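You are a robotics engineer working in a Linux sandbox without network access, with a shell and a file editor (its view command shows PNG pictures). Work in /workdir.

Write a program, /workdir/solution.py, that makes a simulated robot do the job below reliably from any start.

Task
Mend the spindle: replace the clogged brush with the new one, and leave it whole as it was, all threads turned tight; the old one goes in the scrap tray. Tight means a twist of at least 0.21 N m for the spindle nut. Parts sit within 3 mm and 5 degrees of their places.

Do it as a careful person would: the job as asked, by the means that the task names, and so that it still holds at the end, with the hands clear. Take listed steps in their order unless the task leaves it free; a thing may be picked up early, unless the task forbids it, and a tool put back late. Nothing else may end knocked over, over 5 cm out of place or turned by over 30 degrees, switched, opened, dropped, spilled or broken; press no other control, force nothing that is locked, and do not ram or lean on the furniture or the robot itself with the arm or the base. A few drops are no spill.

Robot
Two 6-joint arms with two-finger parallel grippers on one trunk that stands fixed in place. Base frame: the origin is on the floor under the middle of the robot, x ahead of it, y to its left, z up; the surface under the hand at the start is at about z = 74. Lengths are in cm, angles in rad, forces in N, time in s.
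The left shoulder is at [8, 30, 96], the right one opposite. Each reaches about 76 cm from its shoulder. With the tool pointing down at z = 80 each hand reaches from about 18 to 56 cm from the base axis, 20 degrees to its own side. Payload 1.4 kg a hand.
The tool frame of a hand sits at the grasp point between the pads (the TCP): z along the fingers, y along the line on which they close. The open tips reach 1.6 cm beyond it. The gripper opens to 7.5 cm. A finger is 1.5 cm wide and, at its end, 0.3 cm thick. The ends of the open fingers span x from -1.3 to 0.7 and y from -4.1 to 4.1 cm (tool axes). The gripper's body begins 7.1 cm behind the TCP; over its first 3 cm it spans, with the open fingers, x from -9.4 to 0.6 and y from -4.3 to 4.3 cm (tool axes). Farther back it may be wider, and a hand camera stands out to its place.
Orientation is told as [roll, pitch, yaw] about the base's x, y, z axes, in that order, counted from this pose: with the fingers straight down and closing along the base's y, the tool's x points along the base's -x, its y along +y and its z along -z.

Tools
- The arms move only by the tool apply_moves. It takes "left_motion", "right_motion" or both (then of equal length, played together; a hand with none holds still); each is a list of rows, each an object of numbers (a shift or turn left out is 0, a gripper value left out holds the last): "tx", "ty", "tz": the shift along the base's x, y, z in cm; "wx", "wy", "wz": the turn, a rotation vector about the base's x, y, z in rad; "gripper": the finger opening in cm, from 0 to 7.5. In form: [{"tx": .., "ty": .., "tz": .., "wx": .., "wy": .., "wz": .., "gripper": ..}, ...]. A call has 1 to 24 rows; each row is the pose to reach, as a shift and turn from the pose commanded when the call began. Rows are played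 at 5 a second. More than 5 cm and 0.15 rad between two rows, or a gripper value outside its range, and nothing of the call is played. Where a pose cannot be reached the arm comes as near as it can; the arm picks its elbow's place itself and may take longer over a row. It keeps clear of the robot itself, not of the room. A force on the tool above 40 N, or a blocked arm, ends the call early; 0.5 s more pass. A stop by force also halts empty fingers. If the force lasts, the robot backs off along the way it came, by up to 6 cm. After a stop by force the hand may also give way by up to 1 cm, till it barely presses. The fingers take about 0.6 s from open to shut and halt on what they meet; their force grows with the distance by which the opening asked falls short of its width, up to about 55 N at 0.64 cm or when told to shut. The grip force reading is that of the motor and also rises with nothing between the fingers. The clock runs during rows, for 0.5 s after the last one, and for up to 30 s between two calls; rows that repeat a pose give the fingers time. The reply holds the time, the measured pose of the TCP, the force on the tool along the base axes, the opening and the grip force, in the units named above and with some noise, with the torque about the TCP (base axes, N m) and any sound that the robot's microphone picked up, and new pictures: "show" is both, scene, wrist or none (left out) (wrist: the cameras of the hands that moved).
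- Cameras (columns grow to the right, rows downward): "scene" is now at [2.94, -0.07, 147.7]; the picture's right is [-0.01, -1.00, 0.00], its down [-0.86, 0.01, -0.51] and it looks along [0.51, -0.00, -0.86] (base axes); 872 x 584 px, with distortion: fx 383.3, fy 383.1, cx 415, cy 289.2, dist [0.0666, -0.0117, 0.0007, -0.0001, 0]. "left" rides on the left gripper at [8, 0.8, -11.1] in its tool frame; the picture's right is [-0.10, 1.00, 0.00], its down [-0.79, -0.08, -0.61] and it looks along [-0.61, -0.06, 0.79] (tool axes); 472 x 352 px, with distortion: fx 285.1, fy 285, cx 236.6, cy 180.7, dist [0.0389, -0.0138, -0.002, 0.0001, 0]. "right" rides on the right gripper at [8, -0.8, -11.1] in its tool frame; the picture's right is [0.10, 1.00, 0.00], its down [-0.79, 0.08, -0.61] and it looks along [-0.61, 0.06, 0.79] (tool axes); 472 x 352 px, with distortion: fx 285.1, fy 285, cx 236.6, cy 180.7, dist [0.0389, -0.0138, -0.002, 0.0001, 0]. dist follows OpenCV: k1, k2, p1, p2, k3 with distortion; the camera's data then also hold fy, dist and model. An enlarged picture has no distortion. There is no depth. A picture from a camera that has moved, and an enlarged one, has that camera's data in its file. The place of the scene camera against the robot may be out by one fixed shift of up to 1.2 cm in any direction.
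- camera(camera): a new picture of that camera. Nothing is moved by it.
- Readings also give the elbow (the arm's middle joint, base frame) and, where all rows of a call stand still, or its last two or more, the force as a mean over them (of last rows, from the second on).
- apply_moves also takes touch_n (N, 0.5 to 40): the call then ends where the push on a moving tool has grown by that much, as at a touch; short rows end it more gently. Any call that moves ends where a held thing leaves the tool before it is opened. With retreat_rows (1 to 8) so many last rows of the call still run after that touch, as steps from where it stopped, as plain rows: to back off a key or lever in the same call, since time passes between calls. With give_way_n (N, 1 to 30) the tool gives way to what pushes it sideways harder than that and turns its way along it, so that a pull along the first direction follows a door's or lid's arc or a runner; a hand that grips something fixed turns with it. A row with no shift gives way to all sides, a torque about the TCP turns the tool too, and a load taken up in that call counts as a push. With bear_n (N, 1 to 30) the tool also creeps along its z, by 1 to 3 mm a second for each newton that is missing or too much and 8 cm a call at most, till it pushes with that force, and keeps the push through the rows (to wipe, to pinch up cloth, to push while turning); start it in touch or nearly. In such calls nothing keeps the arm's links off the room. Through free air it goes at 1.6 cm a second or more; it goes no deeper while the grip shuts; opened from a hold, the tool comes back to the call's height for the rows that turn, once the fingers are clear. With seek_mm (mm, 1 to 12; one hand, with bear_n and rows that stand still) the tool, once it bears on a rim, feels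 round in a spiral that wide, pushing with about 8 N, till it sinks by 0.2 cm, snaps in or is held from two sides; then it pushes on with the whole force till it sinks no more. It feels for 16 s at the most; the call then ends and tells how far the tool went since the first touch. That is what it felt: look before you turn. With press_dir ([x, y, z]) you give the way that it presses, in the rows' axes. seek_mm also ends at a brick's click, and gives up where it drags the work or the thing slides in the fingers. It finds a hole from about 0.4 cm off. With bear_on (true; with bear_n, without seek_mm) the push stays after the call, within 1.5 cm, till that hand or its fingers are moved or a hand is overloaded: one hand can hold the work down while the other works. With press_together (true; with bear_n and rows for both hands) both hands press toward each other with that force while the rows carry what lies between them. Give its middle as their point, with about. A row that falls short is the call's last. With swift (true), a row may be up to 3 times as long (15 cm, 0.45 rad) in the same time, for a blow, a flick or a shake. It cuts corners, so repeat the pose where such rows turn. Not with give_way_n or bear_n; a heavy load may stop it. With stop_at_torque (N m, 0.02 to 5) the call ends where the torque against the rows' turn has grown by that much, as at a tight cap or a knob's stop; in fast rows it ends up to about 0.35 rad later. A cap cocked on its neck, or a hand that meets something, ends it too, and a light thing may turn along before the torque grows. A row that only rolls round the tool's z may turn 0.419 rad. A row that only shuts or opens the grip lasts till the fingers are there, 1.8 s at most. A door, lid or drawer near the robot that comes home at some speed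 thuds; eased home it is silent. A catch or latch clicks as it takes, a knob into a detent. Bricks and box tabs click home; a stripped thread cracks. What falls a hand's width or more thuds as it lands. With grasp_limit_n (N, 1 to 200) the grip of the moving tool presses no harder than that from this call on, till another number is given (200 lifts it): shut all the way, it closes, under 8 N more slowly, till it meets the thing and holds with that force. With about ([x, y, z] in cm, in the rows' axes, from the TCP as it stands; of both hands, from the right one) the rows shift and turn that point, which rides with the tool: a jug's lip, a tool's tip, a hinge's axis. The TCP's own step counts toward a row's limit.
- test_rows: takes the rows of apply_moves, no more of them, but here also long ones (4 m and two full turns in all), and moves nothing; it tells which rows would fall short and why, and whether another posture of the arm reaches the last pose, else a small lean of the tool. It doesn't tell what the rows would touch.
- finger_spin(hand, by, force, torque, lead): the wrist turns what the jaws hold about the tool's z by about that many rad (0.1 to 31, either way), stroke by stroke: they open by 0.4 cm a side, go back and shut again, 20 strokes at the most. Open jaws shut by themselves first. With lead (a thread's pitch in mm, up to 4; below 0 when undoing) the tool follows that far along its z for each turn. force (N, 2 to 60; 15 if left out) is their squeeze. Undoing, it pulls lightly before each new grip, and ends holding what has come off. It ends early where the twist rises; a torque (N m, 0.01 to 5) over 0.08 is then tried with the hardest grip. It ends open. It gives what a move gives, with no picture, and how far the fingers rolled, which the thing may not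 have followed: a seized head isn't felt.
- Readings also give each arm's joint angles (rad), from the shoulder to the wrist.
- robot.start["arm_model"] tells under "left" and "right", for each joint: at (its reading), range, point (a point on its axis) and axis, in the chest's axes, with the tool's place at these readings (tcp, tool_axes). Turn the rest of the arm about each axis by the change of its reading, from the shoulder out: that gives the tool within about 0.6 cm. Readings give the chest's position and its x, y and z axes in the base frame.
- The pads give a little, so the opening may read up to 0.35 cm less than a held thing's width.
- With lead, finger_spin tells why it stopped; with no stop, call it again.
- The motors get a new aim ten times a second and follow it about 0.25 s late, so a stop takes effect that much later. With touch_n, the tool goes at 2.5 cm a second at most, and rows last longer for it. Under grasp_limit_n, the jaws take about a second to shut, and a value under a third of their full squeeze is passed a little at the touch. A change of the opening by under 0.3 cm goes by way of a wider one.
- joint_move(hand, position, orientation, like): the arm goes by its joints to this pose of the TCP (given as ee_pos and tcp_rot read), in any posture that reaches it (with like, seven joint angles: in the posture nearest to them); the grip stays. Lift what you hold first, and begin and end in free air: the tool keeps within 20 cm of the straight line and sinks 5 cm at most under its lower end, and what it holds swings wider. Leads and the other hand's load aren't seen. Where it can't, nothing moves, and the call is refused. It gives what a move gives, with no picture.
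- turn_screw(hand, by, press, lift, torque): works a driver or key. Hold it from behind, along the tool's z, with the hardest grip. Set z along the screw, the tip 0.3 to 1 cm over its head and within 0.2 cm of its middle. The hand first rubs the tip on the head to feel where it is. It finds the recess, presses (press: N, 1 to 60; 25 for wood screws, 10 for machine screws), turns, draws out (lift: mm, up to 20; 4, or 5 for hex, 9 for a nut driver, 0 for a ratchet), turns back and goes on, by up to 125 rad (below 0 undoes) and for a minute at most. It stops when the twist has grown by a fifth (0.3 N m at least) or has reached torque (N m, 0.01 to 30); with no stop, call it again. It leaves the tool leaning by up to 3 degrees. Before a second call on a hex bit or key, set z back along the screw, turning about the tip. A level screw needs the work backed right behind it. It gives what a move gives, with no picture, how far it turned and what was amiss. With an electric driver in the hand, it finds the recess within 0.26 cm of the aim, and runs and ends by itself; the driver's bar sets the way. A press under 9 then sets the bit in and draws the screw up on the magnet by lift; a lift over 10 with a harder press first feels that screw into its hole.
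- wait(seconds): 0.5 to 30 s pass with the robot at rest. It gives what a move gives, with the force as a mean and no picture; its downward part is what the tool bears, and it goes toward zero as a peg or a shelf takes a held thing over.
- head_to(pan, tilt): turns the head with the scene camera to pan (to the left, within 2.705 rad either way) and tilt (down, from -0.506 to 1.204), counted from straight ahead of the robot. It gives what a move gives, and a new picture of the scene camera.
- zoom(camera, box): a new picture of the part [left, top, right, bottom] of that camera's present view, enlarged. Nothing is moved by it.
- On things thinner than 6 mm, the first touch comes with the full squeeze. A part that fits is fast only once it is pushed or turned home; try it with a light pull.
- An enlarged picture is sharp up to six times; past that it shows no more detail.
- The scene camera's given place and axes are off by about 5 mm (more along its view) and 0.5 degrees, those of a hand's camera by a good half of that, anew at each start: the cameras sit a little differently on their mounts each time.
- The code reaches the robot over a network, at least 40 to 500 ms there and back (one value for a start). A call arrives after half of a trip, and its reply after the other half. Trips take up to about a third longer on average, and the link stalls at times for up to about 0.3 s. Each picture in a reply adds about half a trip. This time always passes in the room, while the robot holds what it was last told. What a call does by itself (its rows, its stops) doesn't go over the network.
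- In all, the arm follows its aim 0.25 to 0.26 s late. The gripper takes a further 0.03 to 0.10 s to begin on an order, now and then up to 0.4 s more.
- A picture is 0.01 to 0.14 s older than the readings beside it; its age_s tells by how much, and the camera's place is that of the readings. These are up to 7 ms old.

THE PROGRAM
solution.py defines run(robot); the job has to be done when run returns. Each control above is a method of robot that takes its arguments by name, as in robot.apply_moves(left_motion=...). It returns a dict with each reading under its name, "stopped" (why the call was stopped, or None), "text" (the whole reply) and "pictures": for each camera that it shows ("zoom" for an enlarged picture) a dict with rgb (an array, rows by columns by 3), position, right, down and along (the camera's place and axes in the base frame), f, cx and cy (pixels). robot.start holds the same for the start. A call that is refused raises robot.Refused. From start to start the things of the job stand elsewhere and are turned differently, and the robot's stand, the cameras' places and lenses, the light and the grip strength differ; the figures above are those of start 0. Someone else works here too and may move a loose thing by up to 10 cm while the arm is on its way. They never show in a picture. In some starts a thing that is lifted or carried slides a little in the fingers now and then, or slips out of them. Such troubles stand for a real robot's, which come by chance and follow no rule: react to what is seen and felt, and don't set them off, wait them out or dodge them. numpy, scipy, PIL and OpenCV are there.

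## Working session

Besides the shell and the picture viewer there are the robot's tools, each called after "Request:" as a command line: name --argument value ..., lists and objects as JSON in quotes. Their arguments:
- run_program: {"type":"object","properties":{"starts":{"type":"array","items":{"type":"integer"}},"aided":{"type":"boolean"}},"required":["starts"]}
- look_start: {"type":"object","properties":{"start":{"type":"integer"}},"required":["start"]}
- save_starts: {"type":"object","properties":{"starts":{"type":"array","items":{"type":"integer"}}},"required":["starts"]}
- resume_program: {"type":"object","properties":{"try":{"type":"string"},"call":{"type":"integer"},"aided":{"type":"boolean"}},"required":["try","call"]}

Start 0 reads:
time_s: 0.0
left_ee_pos: [39.78, 29.85, 88.26]
left_tcp_rot: [-0.004, 0.002, -0.007]
left_contact_force: [-0.1, -0.5, 0.6]
left_wrist_torque: [-0.02, -0.01, -0.01]
left_grip_width: 7.49
left_grip_force: 0.1
left_joint angles: [0.003, 0.475, 0.0, 1.627, 1.042, 1.567, -0.003]
left_elbow: [20.18, 30.06, 119.5]
right_ee_pos: [39.67, -29.88, 88.29]
right_tcp_rot: [0.004, 0.007, 0.005]
right_contact_force: [-0.5, -0.2, 0.5]
right_wrist_torque: [-0.01, -0.04, -0.01]
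right_grip_width: 7.49
right_grip_force: 0.2
right_joint angles: [0.002, 0.475, 0.0, 1.627, 1.047, 1.567, -0.003]
right_elbow: [20.13, -29.83, 119.58]
chest position: [-0.02, -0.0, 96.01]
chest axes: [[1.0, 0.0, 0.0], [0.0, 1.0, 0.0], [0.0, 0.0, 1.0]]
head pan, tilt: [-0.01, 1.035]
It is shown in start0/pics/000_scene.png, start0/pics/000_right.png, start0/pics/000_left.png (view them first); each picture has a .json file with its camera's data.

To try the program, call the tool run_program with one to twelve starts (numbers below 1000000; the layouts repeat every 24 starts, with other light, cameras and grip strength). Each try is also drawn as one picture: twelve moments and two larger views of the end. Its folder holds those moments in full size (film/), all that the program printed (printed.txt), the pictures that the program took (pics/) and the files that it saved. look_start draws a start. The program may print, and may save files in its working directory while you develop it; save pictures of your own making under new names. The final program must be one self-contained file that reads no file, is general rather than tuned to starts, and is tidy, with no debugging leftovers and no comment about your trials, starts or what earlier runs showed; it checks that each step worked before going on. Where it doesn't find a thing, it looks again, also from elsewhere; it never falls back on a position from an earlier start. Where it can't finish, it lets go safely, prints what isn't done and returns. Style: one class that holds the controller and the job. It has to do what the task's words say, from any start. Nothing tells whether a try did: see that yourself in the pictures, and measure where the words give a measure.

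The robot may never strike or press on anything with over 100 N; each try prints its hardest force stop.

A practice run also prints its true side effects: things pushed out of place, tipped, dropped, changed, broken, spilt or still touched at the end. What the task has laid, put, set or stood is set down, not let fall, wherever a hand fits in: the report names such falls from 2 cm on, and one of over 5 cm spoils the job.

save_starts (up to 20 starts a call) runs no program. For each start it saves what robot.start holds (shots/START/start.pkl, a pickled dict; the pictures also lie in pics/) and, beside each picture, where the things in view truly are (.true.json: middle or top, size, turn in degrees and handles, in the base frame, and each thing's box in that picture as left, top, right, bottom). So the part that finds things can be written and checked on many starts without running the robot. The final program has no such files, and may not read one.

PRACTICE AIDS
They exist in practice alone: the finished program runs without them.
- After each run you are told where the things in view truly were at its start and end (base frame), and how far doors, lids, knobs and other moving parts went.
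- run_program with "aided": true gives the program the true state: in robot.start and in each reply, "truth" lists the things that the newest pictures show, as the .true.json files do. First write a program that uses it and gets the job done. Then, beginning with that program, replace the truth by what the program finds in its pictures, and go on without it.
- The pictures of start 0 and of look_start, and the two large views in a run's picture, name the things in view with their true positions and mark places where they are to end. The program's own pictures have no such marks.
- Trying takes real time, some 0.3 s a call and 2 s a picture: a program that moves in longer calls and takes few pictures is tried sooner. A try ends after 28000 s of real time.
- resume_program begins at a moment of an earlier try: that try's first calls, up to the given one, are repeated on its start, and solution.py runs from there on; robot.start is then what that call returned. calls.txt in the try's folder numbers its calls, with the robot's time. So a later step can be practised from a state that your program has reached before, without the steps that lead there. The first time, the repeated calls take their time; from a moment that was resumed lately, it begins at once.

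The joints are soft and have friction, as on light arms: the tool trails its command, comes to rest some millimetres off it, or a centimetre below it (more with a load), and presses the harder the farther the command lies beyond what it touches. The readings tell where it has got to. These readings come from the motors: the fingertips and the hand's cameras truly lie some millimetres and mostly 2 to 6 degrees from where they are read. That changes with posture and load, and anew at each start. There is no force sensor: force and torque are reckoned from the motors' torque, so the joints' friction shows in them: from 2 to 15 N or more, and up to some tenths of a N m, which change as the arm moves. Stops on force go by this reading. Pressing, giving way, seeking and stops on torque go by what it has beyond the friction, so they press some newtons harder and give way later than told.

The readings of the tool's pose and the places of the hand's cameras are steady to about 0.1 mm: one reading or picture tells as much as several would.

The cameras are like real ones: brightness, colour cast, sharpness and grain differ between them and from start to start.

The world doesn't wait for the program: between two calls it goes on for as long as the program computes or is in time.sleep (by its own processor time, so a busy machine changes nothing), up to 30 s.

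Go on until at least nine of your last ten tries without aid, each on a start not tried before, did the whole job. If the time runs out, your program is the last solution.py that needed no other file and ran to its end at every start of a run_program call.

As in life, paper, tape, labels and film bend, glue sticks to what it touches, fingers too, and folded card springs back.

```bash
cd /workdir; ls -laR . | head -50; cat start0/pics/*.json; nproc; free -g; python3 -c "import cv2, scipy, numpy; print(cv2.__version__, scipy.__version__, numpy.__version__)"; pip list 2>/dev/null
```

```text
.:
total 16
drwxr-xr-x  4 agent agent 4096 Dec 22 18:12 .
drwxr-xr-x 22 root  root  4096 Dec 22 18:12 ..
drwxr-xr-x  2 agent agent 4096 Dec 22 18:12 pics
drwxr-xr-x  3 agent agent 4096 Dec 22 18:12 start0

./pics:
total 8
drwxr-xr-x 2 agent agent 4096 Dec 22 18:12 .
drwxr-xr-x 4 agent agent 4096 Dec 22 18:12 ..

./start0:
total 12
drwxr-xr-x 3 agent agent 4096 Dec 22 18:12 .
drwxr-xr-x 4 agent agent 4096 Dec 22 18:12 ..
drwxr-xr-x 2 agent agent 4096 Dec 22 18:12 pics

./start0/pics:
total 1060
drwxr-xr-x 2 agent agent   4096 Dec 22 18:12 .
drwxr-xr-x 3 agent agent   4096 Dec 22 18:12 ..
-rw-r--r-- 1 agent agent    274 Jan  1  1970 000_left.json
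-rw-r--r-- 1 agent agent 198941 Jan  1  1970 000_left.png
-rw-r--r-- 1 agent agent    274 Jan  1  1970 000_right.json
-rw-r--r-- 1 agent agent 185397 Jan  1  1970 000_right.png
-rw-r--r-- 1 agent agent    271 Jan  1  1970 000_scene.json
-rw-r--r-- 1 agent agent 675531 Jan  1  1970 000_scene.png
{"position": [31.81, 30.72, 99.52], "right": [0.1033, 0.9947, -0.0045], "down": [0.7867, -0.079, 0.6123], "along": [0.6087, -0.0667, -0.7906], "f": 285.1, "cx": 236.6, "cy": 180.7, "fy": 285.0, "dist": [0.0389, -0.0138, -0.002, 0.0001, 0], "model": "radial", "age_s": 0.089}{"position": [31.91, -30.69, 99.47], "right": [-0.1039, 0.9946, 0.0046], "down": [0.7898, 0.0798, 0.6081], "along": [0.6044, 0.0668, -0.7938], "f": 285.1, "cx": 236.6, "cy": 180.7, "fy": 285.0, "dist": [0.0389, -0.0138, -0.002, 0.0001, 0], "model": "radial", "age_s": 0.104}{"position": [2.94, -0.07, 147.7], "right": [-0.0096, -1.0, 0.0], "down": [-0.8599, 0.0083, -0.5104], "along": [0.5104, -0.0049, -0.8599], "f": 383.3, "cx": 415.0, "cy": 289.2, "fy": 383.1, "dist": [0.0666, -0.0117, 0.0007, -0.0001, 0], "model": "radial", "age_s": 0.102}2
               total        used        free      shared  buff/cache   available
Mem:               3           0           3           0           0           3
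Swap:              0           0           0
4.12.0 1.16.1 2.3.5
```

View /workdir/start0/pics/000_scene.png

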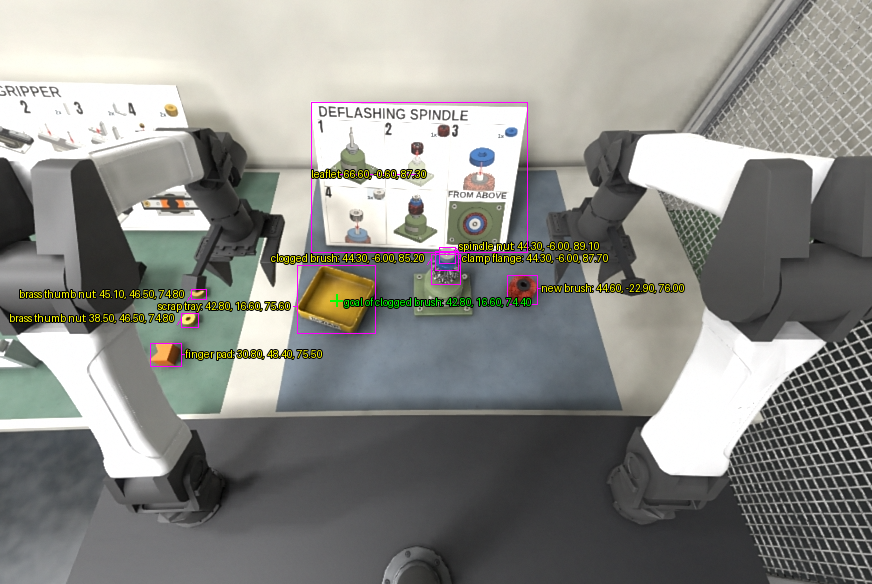

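View /workdir/start0/pics/000_right.png

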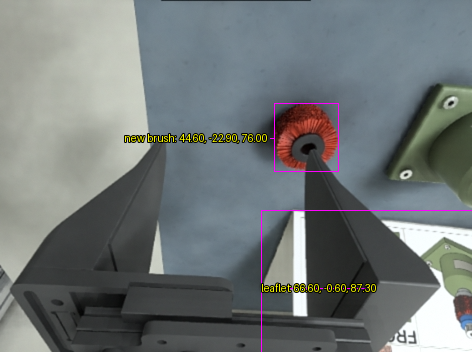

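View /workdir/start0/pics/000_left.png

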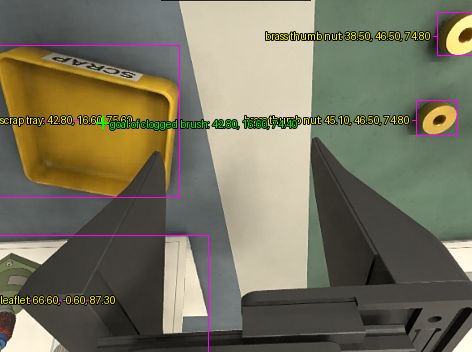

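Request:
save_starts --starts '[0,1,2,3,4,5,6,7,8,9,10,11,12,13,14,15,16,17,18,19]'

```text
shots/0: start.pkl, pics/000_scene.true.json, pics/000_right.true.json, pics/000_left.true.json
shots/1: start.pkl, pics/000_scene.true.json, pics/000_right.true.json, pics/000_left.true.json
shots/2: start.pkl, pics/000_scene.true.json, pics/000_right.true.json, pics/000_left.true.json
shots/3: start.pkl, pics/000_scene.true.json, pics/000_right.true.json, pics/000_left.true.json
shots/4: start.pkl, pics/000_scene.true.json, pics/000_right.true.json, pics/000_left.true.json
shots/5: start.pkl, pics/000_scene.true.json, pics/000_right.true.json, pics/000_left.true.json
shots/6: start.pkl, pics/000_scene.true.json, pics/000_right.true.json, pics/000_left.true.json
shots/7: start.pkl, pics/000_scene.true.json, pics/000_right.true.json, pics/000_left.true.json
shots/8: start.pkl, pics/000_scene.true.json, pics/000_right.true.json, pics/000_left.true.json
shots/9: start.pkl, pics/000_scene.true.json, pics/000_right.true.json, pics/000_left.true.json
shots/10: start.pkl, pics/000_scene.true.json, pics/000_right.true.json, pics/000_left.true.json
shots/11: start.pkl, pics/000_scene.true.json, pics/000_right.true.json, pics/000_left.true.json
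shots/12: start.pkl, pics/000_scene.true.json, pics/000_right.true.json, pics/000_left.true.json
shots/13: start.pkl, pics/000_scene.true.json, pics/000_right.true.json, pics/000_left.true.json
shots/14: start.pkl, pics/000_scene.true.json, pics/000_right.true.json, pics/000_left.true.json
shots/15: start.pkl, pics/000_scene.true.json, pics/000_right.true.json, pics/000_left.true.json
shots/16: start.pkl, pics/000_scene.true.json, pics/000_right.true.json, pics/000_left.true.json
shots/17: start.pkl, pics/000_scene.true.json, pics/000_right.true.json, pics/000_left.true.json
shots/18: start.pkl, pics/000_scene.true.json, pics/000_right.true.json, pics/000_left.true.json
shots/19: start.pkl, pics/000_scene.true.json, pics/000_right.true.json, pics/000_left.true.json
```

Request:
save_starts --starts '[20,21,22,23,24,25,26,27,28,29,30,31,32,33,34,35,36,37,38,39]'

```text
shots/20: start.pkl, pics/000_scene.true.json, pics/000_right.true.json, pics/000_left.true.json
shots/21: start.pkl, pics/000_scene.true.json, pics/000_right.true.json, pics/000_left.true.json
shots/22: start.pkl, pics/000_scene.true.json, pics/000_right.true.json, pics/000_left.true.json
shots/23: start.pkl, pics/000_scene.true.json, pics/000_right.true.json, pics/000_left.true.json
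shots/24: start.pkl, pics/000_scene.true.json, pics/000_right.true.json, pics/000_left.true.json
shots/25: start.pkl, pics/000_scene.true.json, pics/000_right.true.json, pics/000_left.true.json
shots/26: start.pkl, pics/000_scene.true.json, pics/000_right.true.json, pics/000_left.true.json
shots/27: start.pkl, pics/000_scene.true.json, pics/000_right.true.json, pics/000_left.true.json
shots/28: start.pkl, pics/000_scene.true.json, pics/000_right.true.json, pics/000_left.true.json
shots/29: start.pkl, pics/000_scene.true.json, pics/000_right.true.json, pics/000_left.true.json
shots/30: start.pkl, pics/000_scene.true.json, pics/000_right.true.json, pics/000_left.true.json
shots/31: start.pkl, pics/000_scene.true.json, pics/000_right.true.json, pics/000_left.true.json
shots/32: start.pkl, pics/000_scene.true.json, pics/000_right.true.json, pics/000_left.true.json
shots/33: start.pkl, pics/000_scene.true.json, pics/000_right.true.json, pics/000_left.true.json
shots/34: start.pkl, pics/000_scene.true.json, pics/000_right.true.json, pics/000_left.true.json
shots/35: start.pkl, pics/000_scene.true.json, pics/000_right.true.json, pics/000_left.true.json
shots/36: start.pkl, pics/000_scene.true.json, pics/000_right.true.json, pics/000_left.true.json
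shots/37: start.pkl, pics/000_scene.true.json, pics/000_right.true.json, pics/000_left.true.json
shots/38: start.pkl, pics/000_scene.true.json, pics/000_right.true.json, pics/000_left.true.json
shots/39: start.pkl, pics/000_scene.true.json, pics/000_right.true.json, pics/000_left.true.json
```

```bash
cd /workdir; ls -la shots/0 shots/0/pics; cat shots/0/pics/000_scene.true.json; echo; python3 -c "
import pickle
s=pickle.load(open('shots/0/start.pkl','rb'))
for k,v in s.items():
    if k=='pictures':
        for c,p in v.items():
            print(c,{kk:(vv if kk!='rgb' else vv.shape) for kk,vv in p.items()})
    else: print(k,repr(v))
"
```

```text
shots/0:
total 2484
drwxr-xr-x  3 agent agent    4096 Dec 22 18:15 .
drwxr-xr-x 42 agent agent    4096 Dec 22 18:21 ..
drwxr-xr-x  2 agent agent    4096 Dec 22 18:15 pics
-rw-r--r--  1 agent agent 2529674 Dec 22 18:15 start.pkl

shots/0/pics:
total 1072
drwxr-xr-x 2 agent agent   4096 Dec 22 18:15 .
drwxr-xr-x 3 agent agent   4096 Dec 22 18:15 ..
-rw-r--r-- 1 agent agent    274 Jan  1  1970 000_left.json
-rw-r--r-- 1 agent agent 200393 Jan  1  1970 000_left.png
-rw-r--r-- 1 agent agent   1428 Jan  1  1970 000_left.true.json
-rw-r--r-- 1 agent agent    274 Jan  1  1970 000_right.json
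-rw-r--r-- 1 agent agent 192211 Jan  1  1970 000_right.png
-rw-r--r-- 1 agent agent   1375 Jan  1  1970 000_right.true.json
-rw-r--r-- 1 agent agent    271 Jan  1  1970 000_scene.json
-rw-r--r-- 1 agent agent 667866 Jan  1  1970 000_scene.png
-rw-r--r-- 1 agent agent   1578 Jan  1  1970 000_scene.true.json
{"time_s": 0.0, "things": [{"name": "new brush", "centre": [44.6, -22.9, 76.0], "size": [5.5, 5.5, 4.0], "yaw": 61.0, "tilt": 0, "foot_top_z": [74.0, 78.0], "box": [507, 275, 537, 304]}, {"name": "clamp flange", "centre": [44.3, -6.0, 87.7], "size": [4.2, 4.2, 1.1], "yaw": -90.0, "tilt": 0, "foot_top_z": [87.2, 88.3], "box": [435, 251, 458, 270]}, {"name": "spindle nut", "centre": [44.3, -6.0, 89.1], "size": [2.8, 2.8, 1.6], "yaw": -90.0, "tilt": 0, "foot_top_z": [88.3, 89.9], "box": [439, 247, 455, 263]}, {"name": "clogged brush", "centre": [44.3, -6.0, 85.2], "size": [5.5, 5.5, 4.0], "yaw": -90.0, "tilt": 0, "foot_top_z": [83.2, 87.2], "box": [431, 254, 460, 284]}, {"name": "scrap", "top": [42.8, 16.6, 74.4], "size": [12.4, 11.4], "yaw": -110.0}, {"name": "scrap tray", "centre": [42.8, 16.6, 75.6], "size": [13.0, 12.0, 3.2], "yaw": -110.0, "tilt": 0, "foot_top_z": [74.0, 77.2], "box": [297, 265, 375, 333]}, {"name": "brass thumb nut", "centre": [38.5, 46.5, 74.8], "size": [2.7, 2.7, 1.6], "yaw": -90.0, "tilt": 0, "foot_top_z": [74.0, 75.6], "box": [181, 313, 198, 327]}, {"name": "brass thumb nut", "centre": [45.1, 46.5, 74.8], "size": [2.7, 2.7, 1.6], "yaw": -90.0, "tilt": 0, "foot_top_z": [74.0, 75.6], "box": [191, 289, 206, 299]}, {"name": "finger pad", "centre": [30.8, 48.4, 75.5], "size": [3.0, 3.4, 3.0], "yaw": -90.0, "tilt": 0, "foot_top_z": [74.0, 77.0], "box": [150, 343, 181, 366]}, {"name": "leaflet", "centre": [66.6, -0.6, 87.3], "size": [42.0, 19.3, 26.5],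 "yaw": -93.0, "tilt": 0, "foot_top_z": [74.0, 100.5], "box": [311, 102, 527, 252]}]}
stopped None
text 'time_s: 0.0\nleft_ee_pos: [39.78, 29.85, 88.26]\nleft_tcp_rot: [-0.004, 0.002, -0.007]\nleft_contact_force: [-0.1, -0.5, 0.6]\nleft_wrist_torque: [-0.02, -0.01, -0.01]\nleft_grip_width: 7.49\nleft_grip_force: 0.1\nleft_joint angles: [0.003, 0.475, 0.0, 1.627, 1.042, 1.567, -0.003]\nleft_elbow: [20.18, 30.06, 119.5]\nright_ee_pos: [39.67, -29.88, 88.29]\nright_tcp_rot: [0.004, 0.007, 0.005]\nright_contact_force: [-0.5, -0.2, 0.5]\nright_wrist_torque: [-0.01, -0.04, -0.01]\nright_grip_width: 7.49\nright_grip_force: 0.2\nright_joint angles: [0.002, 0.475, 0.0, 1.627, 1.047, 1.567, -0.003]\nright_elbow: [20.13, -29.83, 119.58]\nchest position: [-0.02, -0.0, 96.01]\nchest axes: [[1.0, 0.0, 0.0], [0.0, 1.0, 0.0], [0.0, 0.0, 1.0]]\nhead pan, tilt: [-0.01, 1.035]'
time_s 0.0
left_ee_pos [39.78, 29.85, 88.26]
left_tcp_rot [-0.004, 0.002, -0.007]
left_contact_force [-0.1, -0.5, 0.6]
left_wrist_torque [-0.02, -0.01, -0.01]
left_grip_width 7.49
left_grip_force 0.1
left_joint angles [0.003, 0.475, 0.0, 1.627, 1.042, 1.567, -0.003]
left_elbow [20.18, 30.06, 119.5]
right_ee_pos [39.67, -29.88, 88.29]
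right_tcp_rot [0.004, 0.007, 0.005]
right_contact_force [-0.5, -0.2, 0.5]
right_wrist_torque [-0.01, -0.04, -0.01]
right_grip_width 7.49
right_grip_force 0.2
right_joint angles [0.002, 0.475, 0.0, 1.627, 1.047, 1.567, -0.003]
right_elbow [20.13, -29.83, 119.58]
chest position [-0.02, -0.0, 96.01]
chest axes [[1.0, 0.0, 0.0], [0.0, 1.0, 0.0], [0.0, 0.0, 1.0]]
head pan, tilt [-0.01, 1.035]
scene {'position': array([ 2.940e+00, -7.000e-02,  1.477e+02]), 'right': array([-0.0096, -1.    ,  0.    ]), 'down': array([-0.8599,  0.0083, -0.5104]), 'along': array([ 0.5104, -0.0049, -0.8599]), 'f': 383.3, 'cx': 415.0, 'cy': 289.2, 'fy': 383.1, 'dist': array([ 0.0666, -0.0117,  0.0007, -0.0001,  0.    ]), 'model': 'radial', 'age_s': 0.102, 'rgb': (584, 872, 3)}
right {'position': array([ 31.91, -30.69,  99.47]), 'right': array([-0.1039,  0.9946,  0.0046]), 'down': array([0.7898, 0.0798, 0.6081]), 'along': array([ 0.6044,  0.0668, -0.7938]), 'f': 285.1, 'cx': 236.6, 'cy': 180.7, 'fy': 285.0, 'dist': array([ 0.0389, -0.0138, -0.002 ,  0.0001,  0.    ]), 'model': 'radial', 'age_s': 0.104, 'rgb': (352, 472, 3)}
left {'position': array([31.81, 30.72, 99.52]), 'right': array([ 0.1033,  0.9947, -0.0045]), 'down': array([ 0.7867, -0.079 ,  0.6123]), 'along': array([ 0.6087, -0.0667, -0.7906]), 'f': 285.1, 'cx': 236.6, 'cy': 180.7, 'fy': 285.0, 'dist': array([ 0.0389, -0.0138, -0.002 ,  0.0001,  0.    ]), 'model': 'radial', 'age_s': 0.089, 'rgb': (352, 472, 3)}
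arm_model {'left': {'at': [0.00279, 0.47421, 0.0, 1.62595, 1.04283, 1.56678, -0.00367], 'range': [[-2.58309, 3.01942], [-1.53589, 2.05949], [0.0, 0.0], [0.03491, 3.05433], [-1.53589, 1.53589], [0.03491, 3.10669], [-2.05949, 2.05949]], 'point': [[6.0, 30.0, -4.09], [8.0, 29.99, 0.0], [8.0, 29.99, 0.0], [20.06, 29.96, 23.49], [44.23, 29.89, 16.29], [48.17, 29.88, 8.89], [44.22, 29.88, 5.36]], 'axis': [[0.0, 0.0, -1.0], [0.0029, 1.0, 0.0], [0.0, 0.0, 0.0], [0.0029, 1.0, 0.0], [0.0029, 1.0, 0.0], [1.0, -0.0029, -0.0014], [0.0014, 0.0041, 1.0]], 'slides': [False, False, False, False, False, False, False], 'tcp': [39.8, 29.85, -7.73], 'tool_axes': [[-1.0, 0.0065, 0.0014], [0.0065, 1.0, -0.0041], [-0.0014, -0.0041, -1.0]]}, 'right': {'at': [0.00227, 0.47438, 0.0, 1.62647, 1.04755, 1.56661, -0.00332], 'range': [[-2.58309, 3.01942], [-1.53589, 2.05949], [0.0, 0.0], [0.03491, 3.05433], [-1.53589, 1.53589], [0.03491, 3.10669], [-2.05949, 2.05949]], 'point': [[6.0, -30.0, -4.09], [8.0, -29.99, 0.0], [8.0, -29.99, 0.0], [20.06, -29.96, 23.48], [44.23, -29.91, 16.28], [48.13, -29.9, 8.85], [44.16, -29.9, 5.35]], 'axis': [[0.0, 0.0, 1.0], [-0.0023, 1.0, 0.0], [0.0, 0.0, 0.0], [-0.0023, 1.0, 0.0], [-0.0023, 1.0, 0.0], [-1.0, -0.0023, 0.0068], [-0.0068, 0.0042, -1.0]], 'slides': [False, False, False, False, False, False, False], 'tcp': [39.67, -29.87, -7.72], 'tool_axes': [[-1.0, -0.0057, 0.0068], [-0.0057, 1.0, 0.0042], [-0.0068, 0.0042, -1.0]]}}
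```

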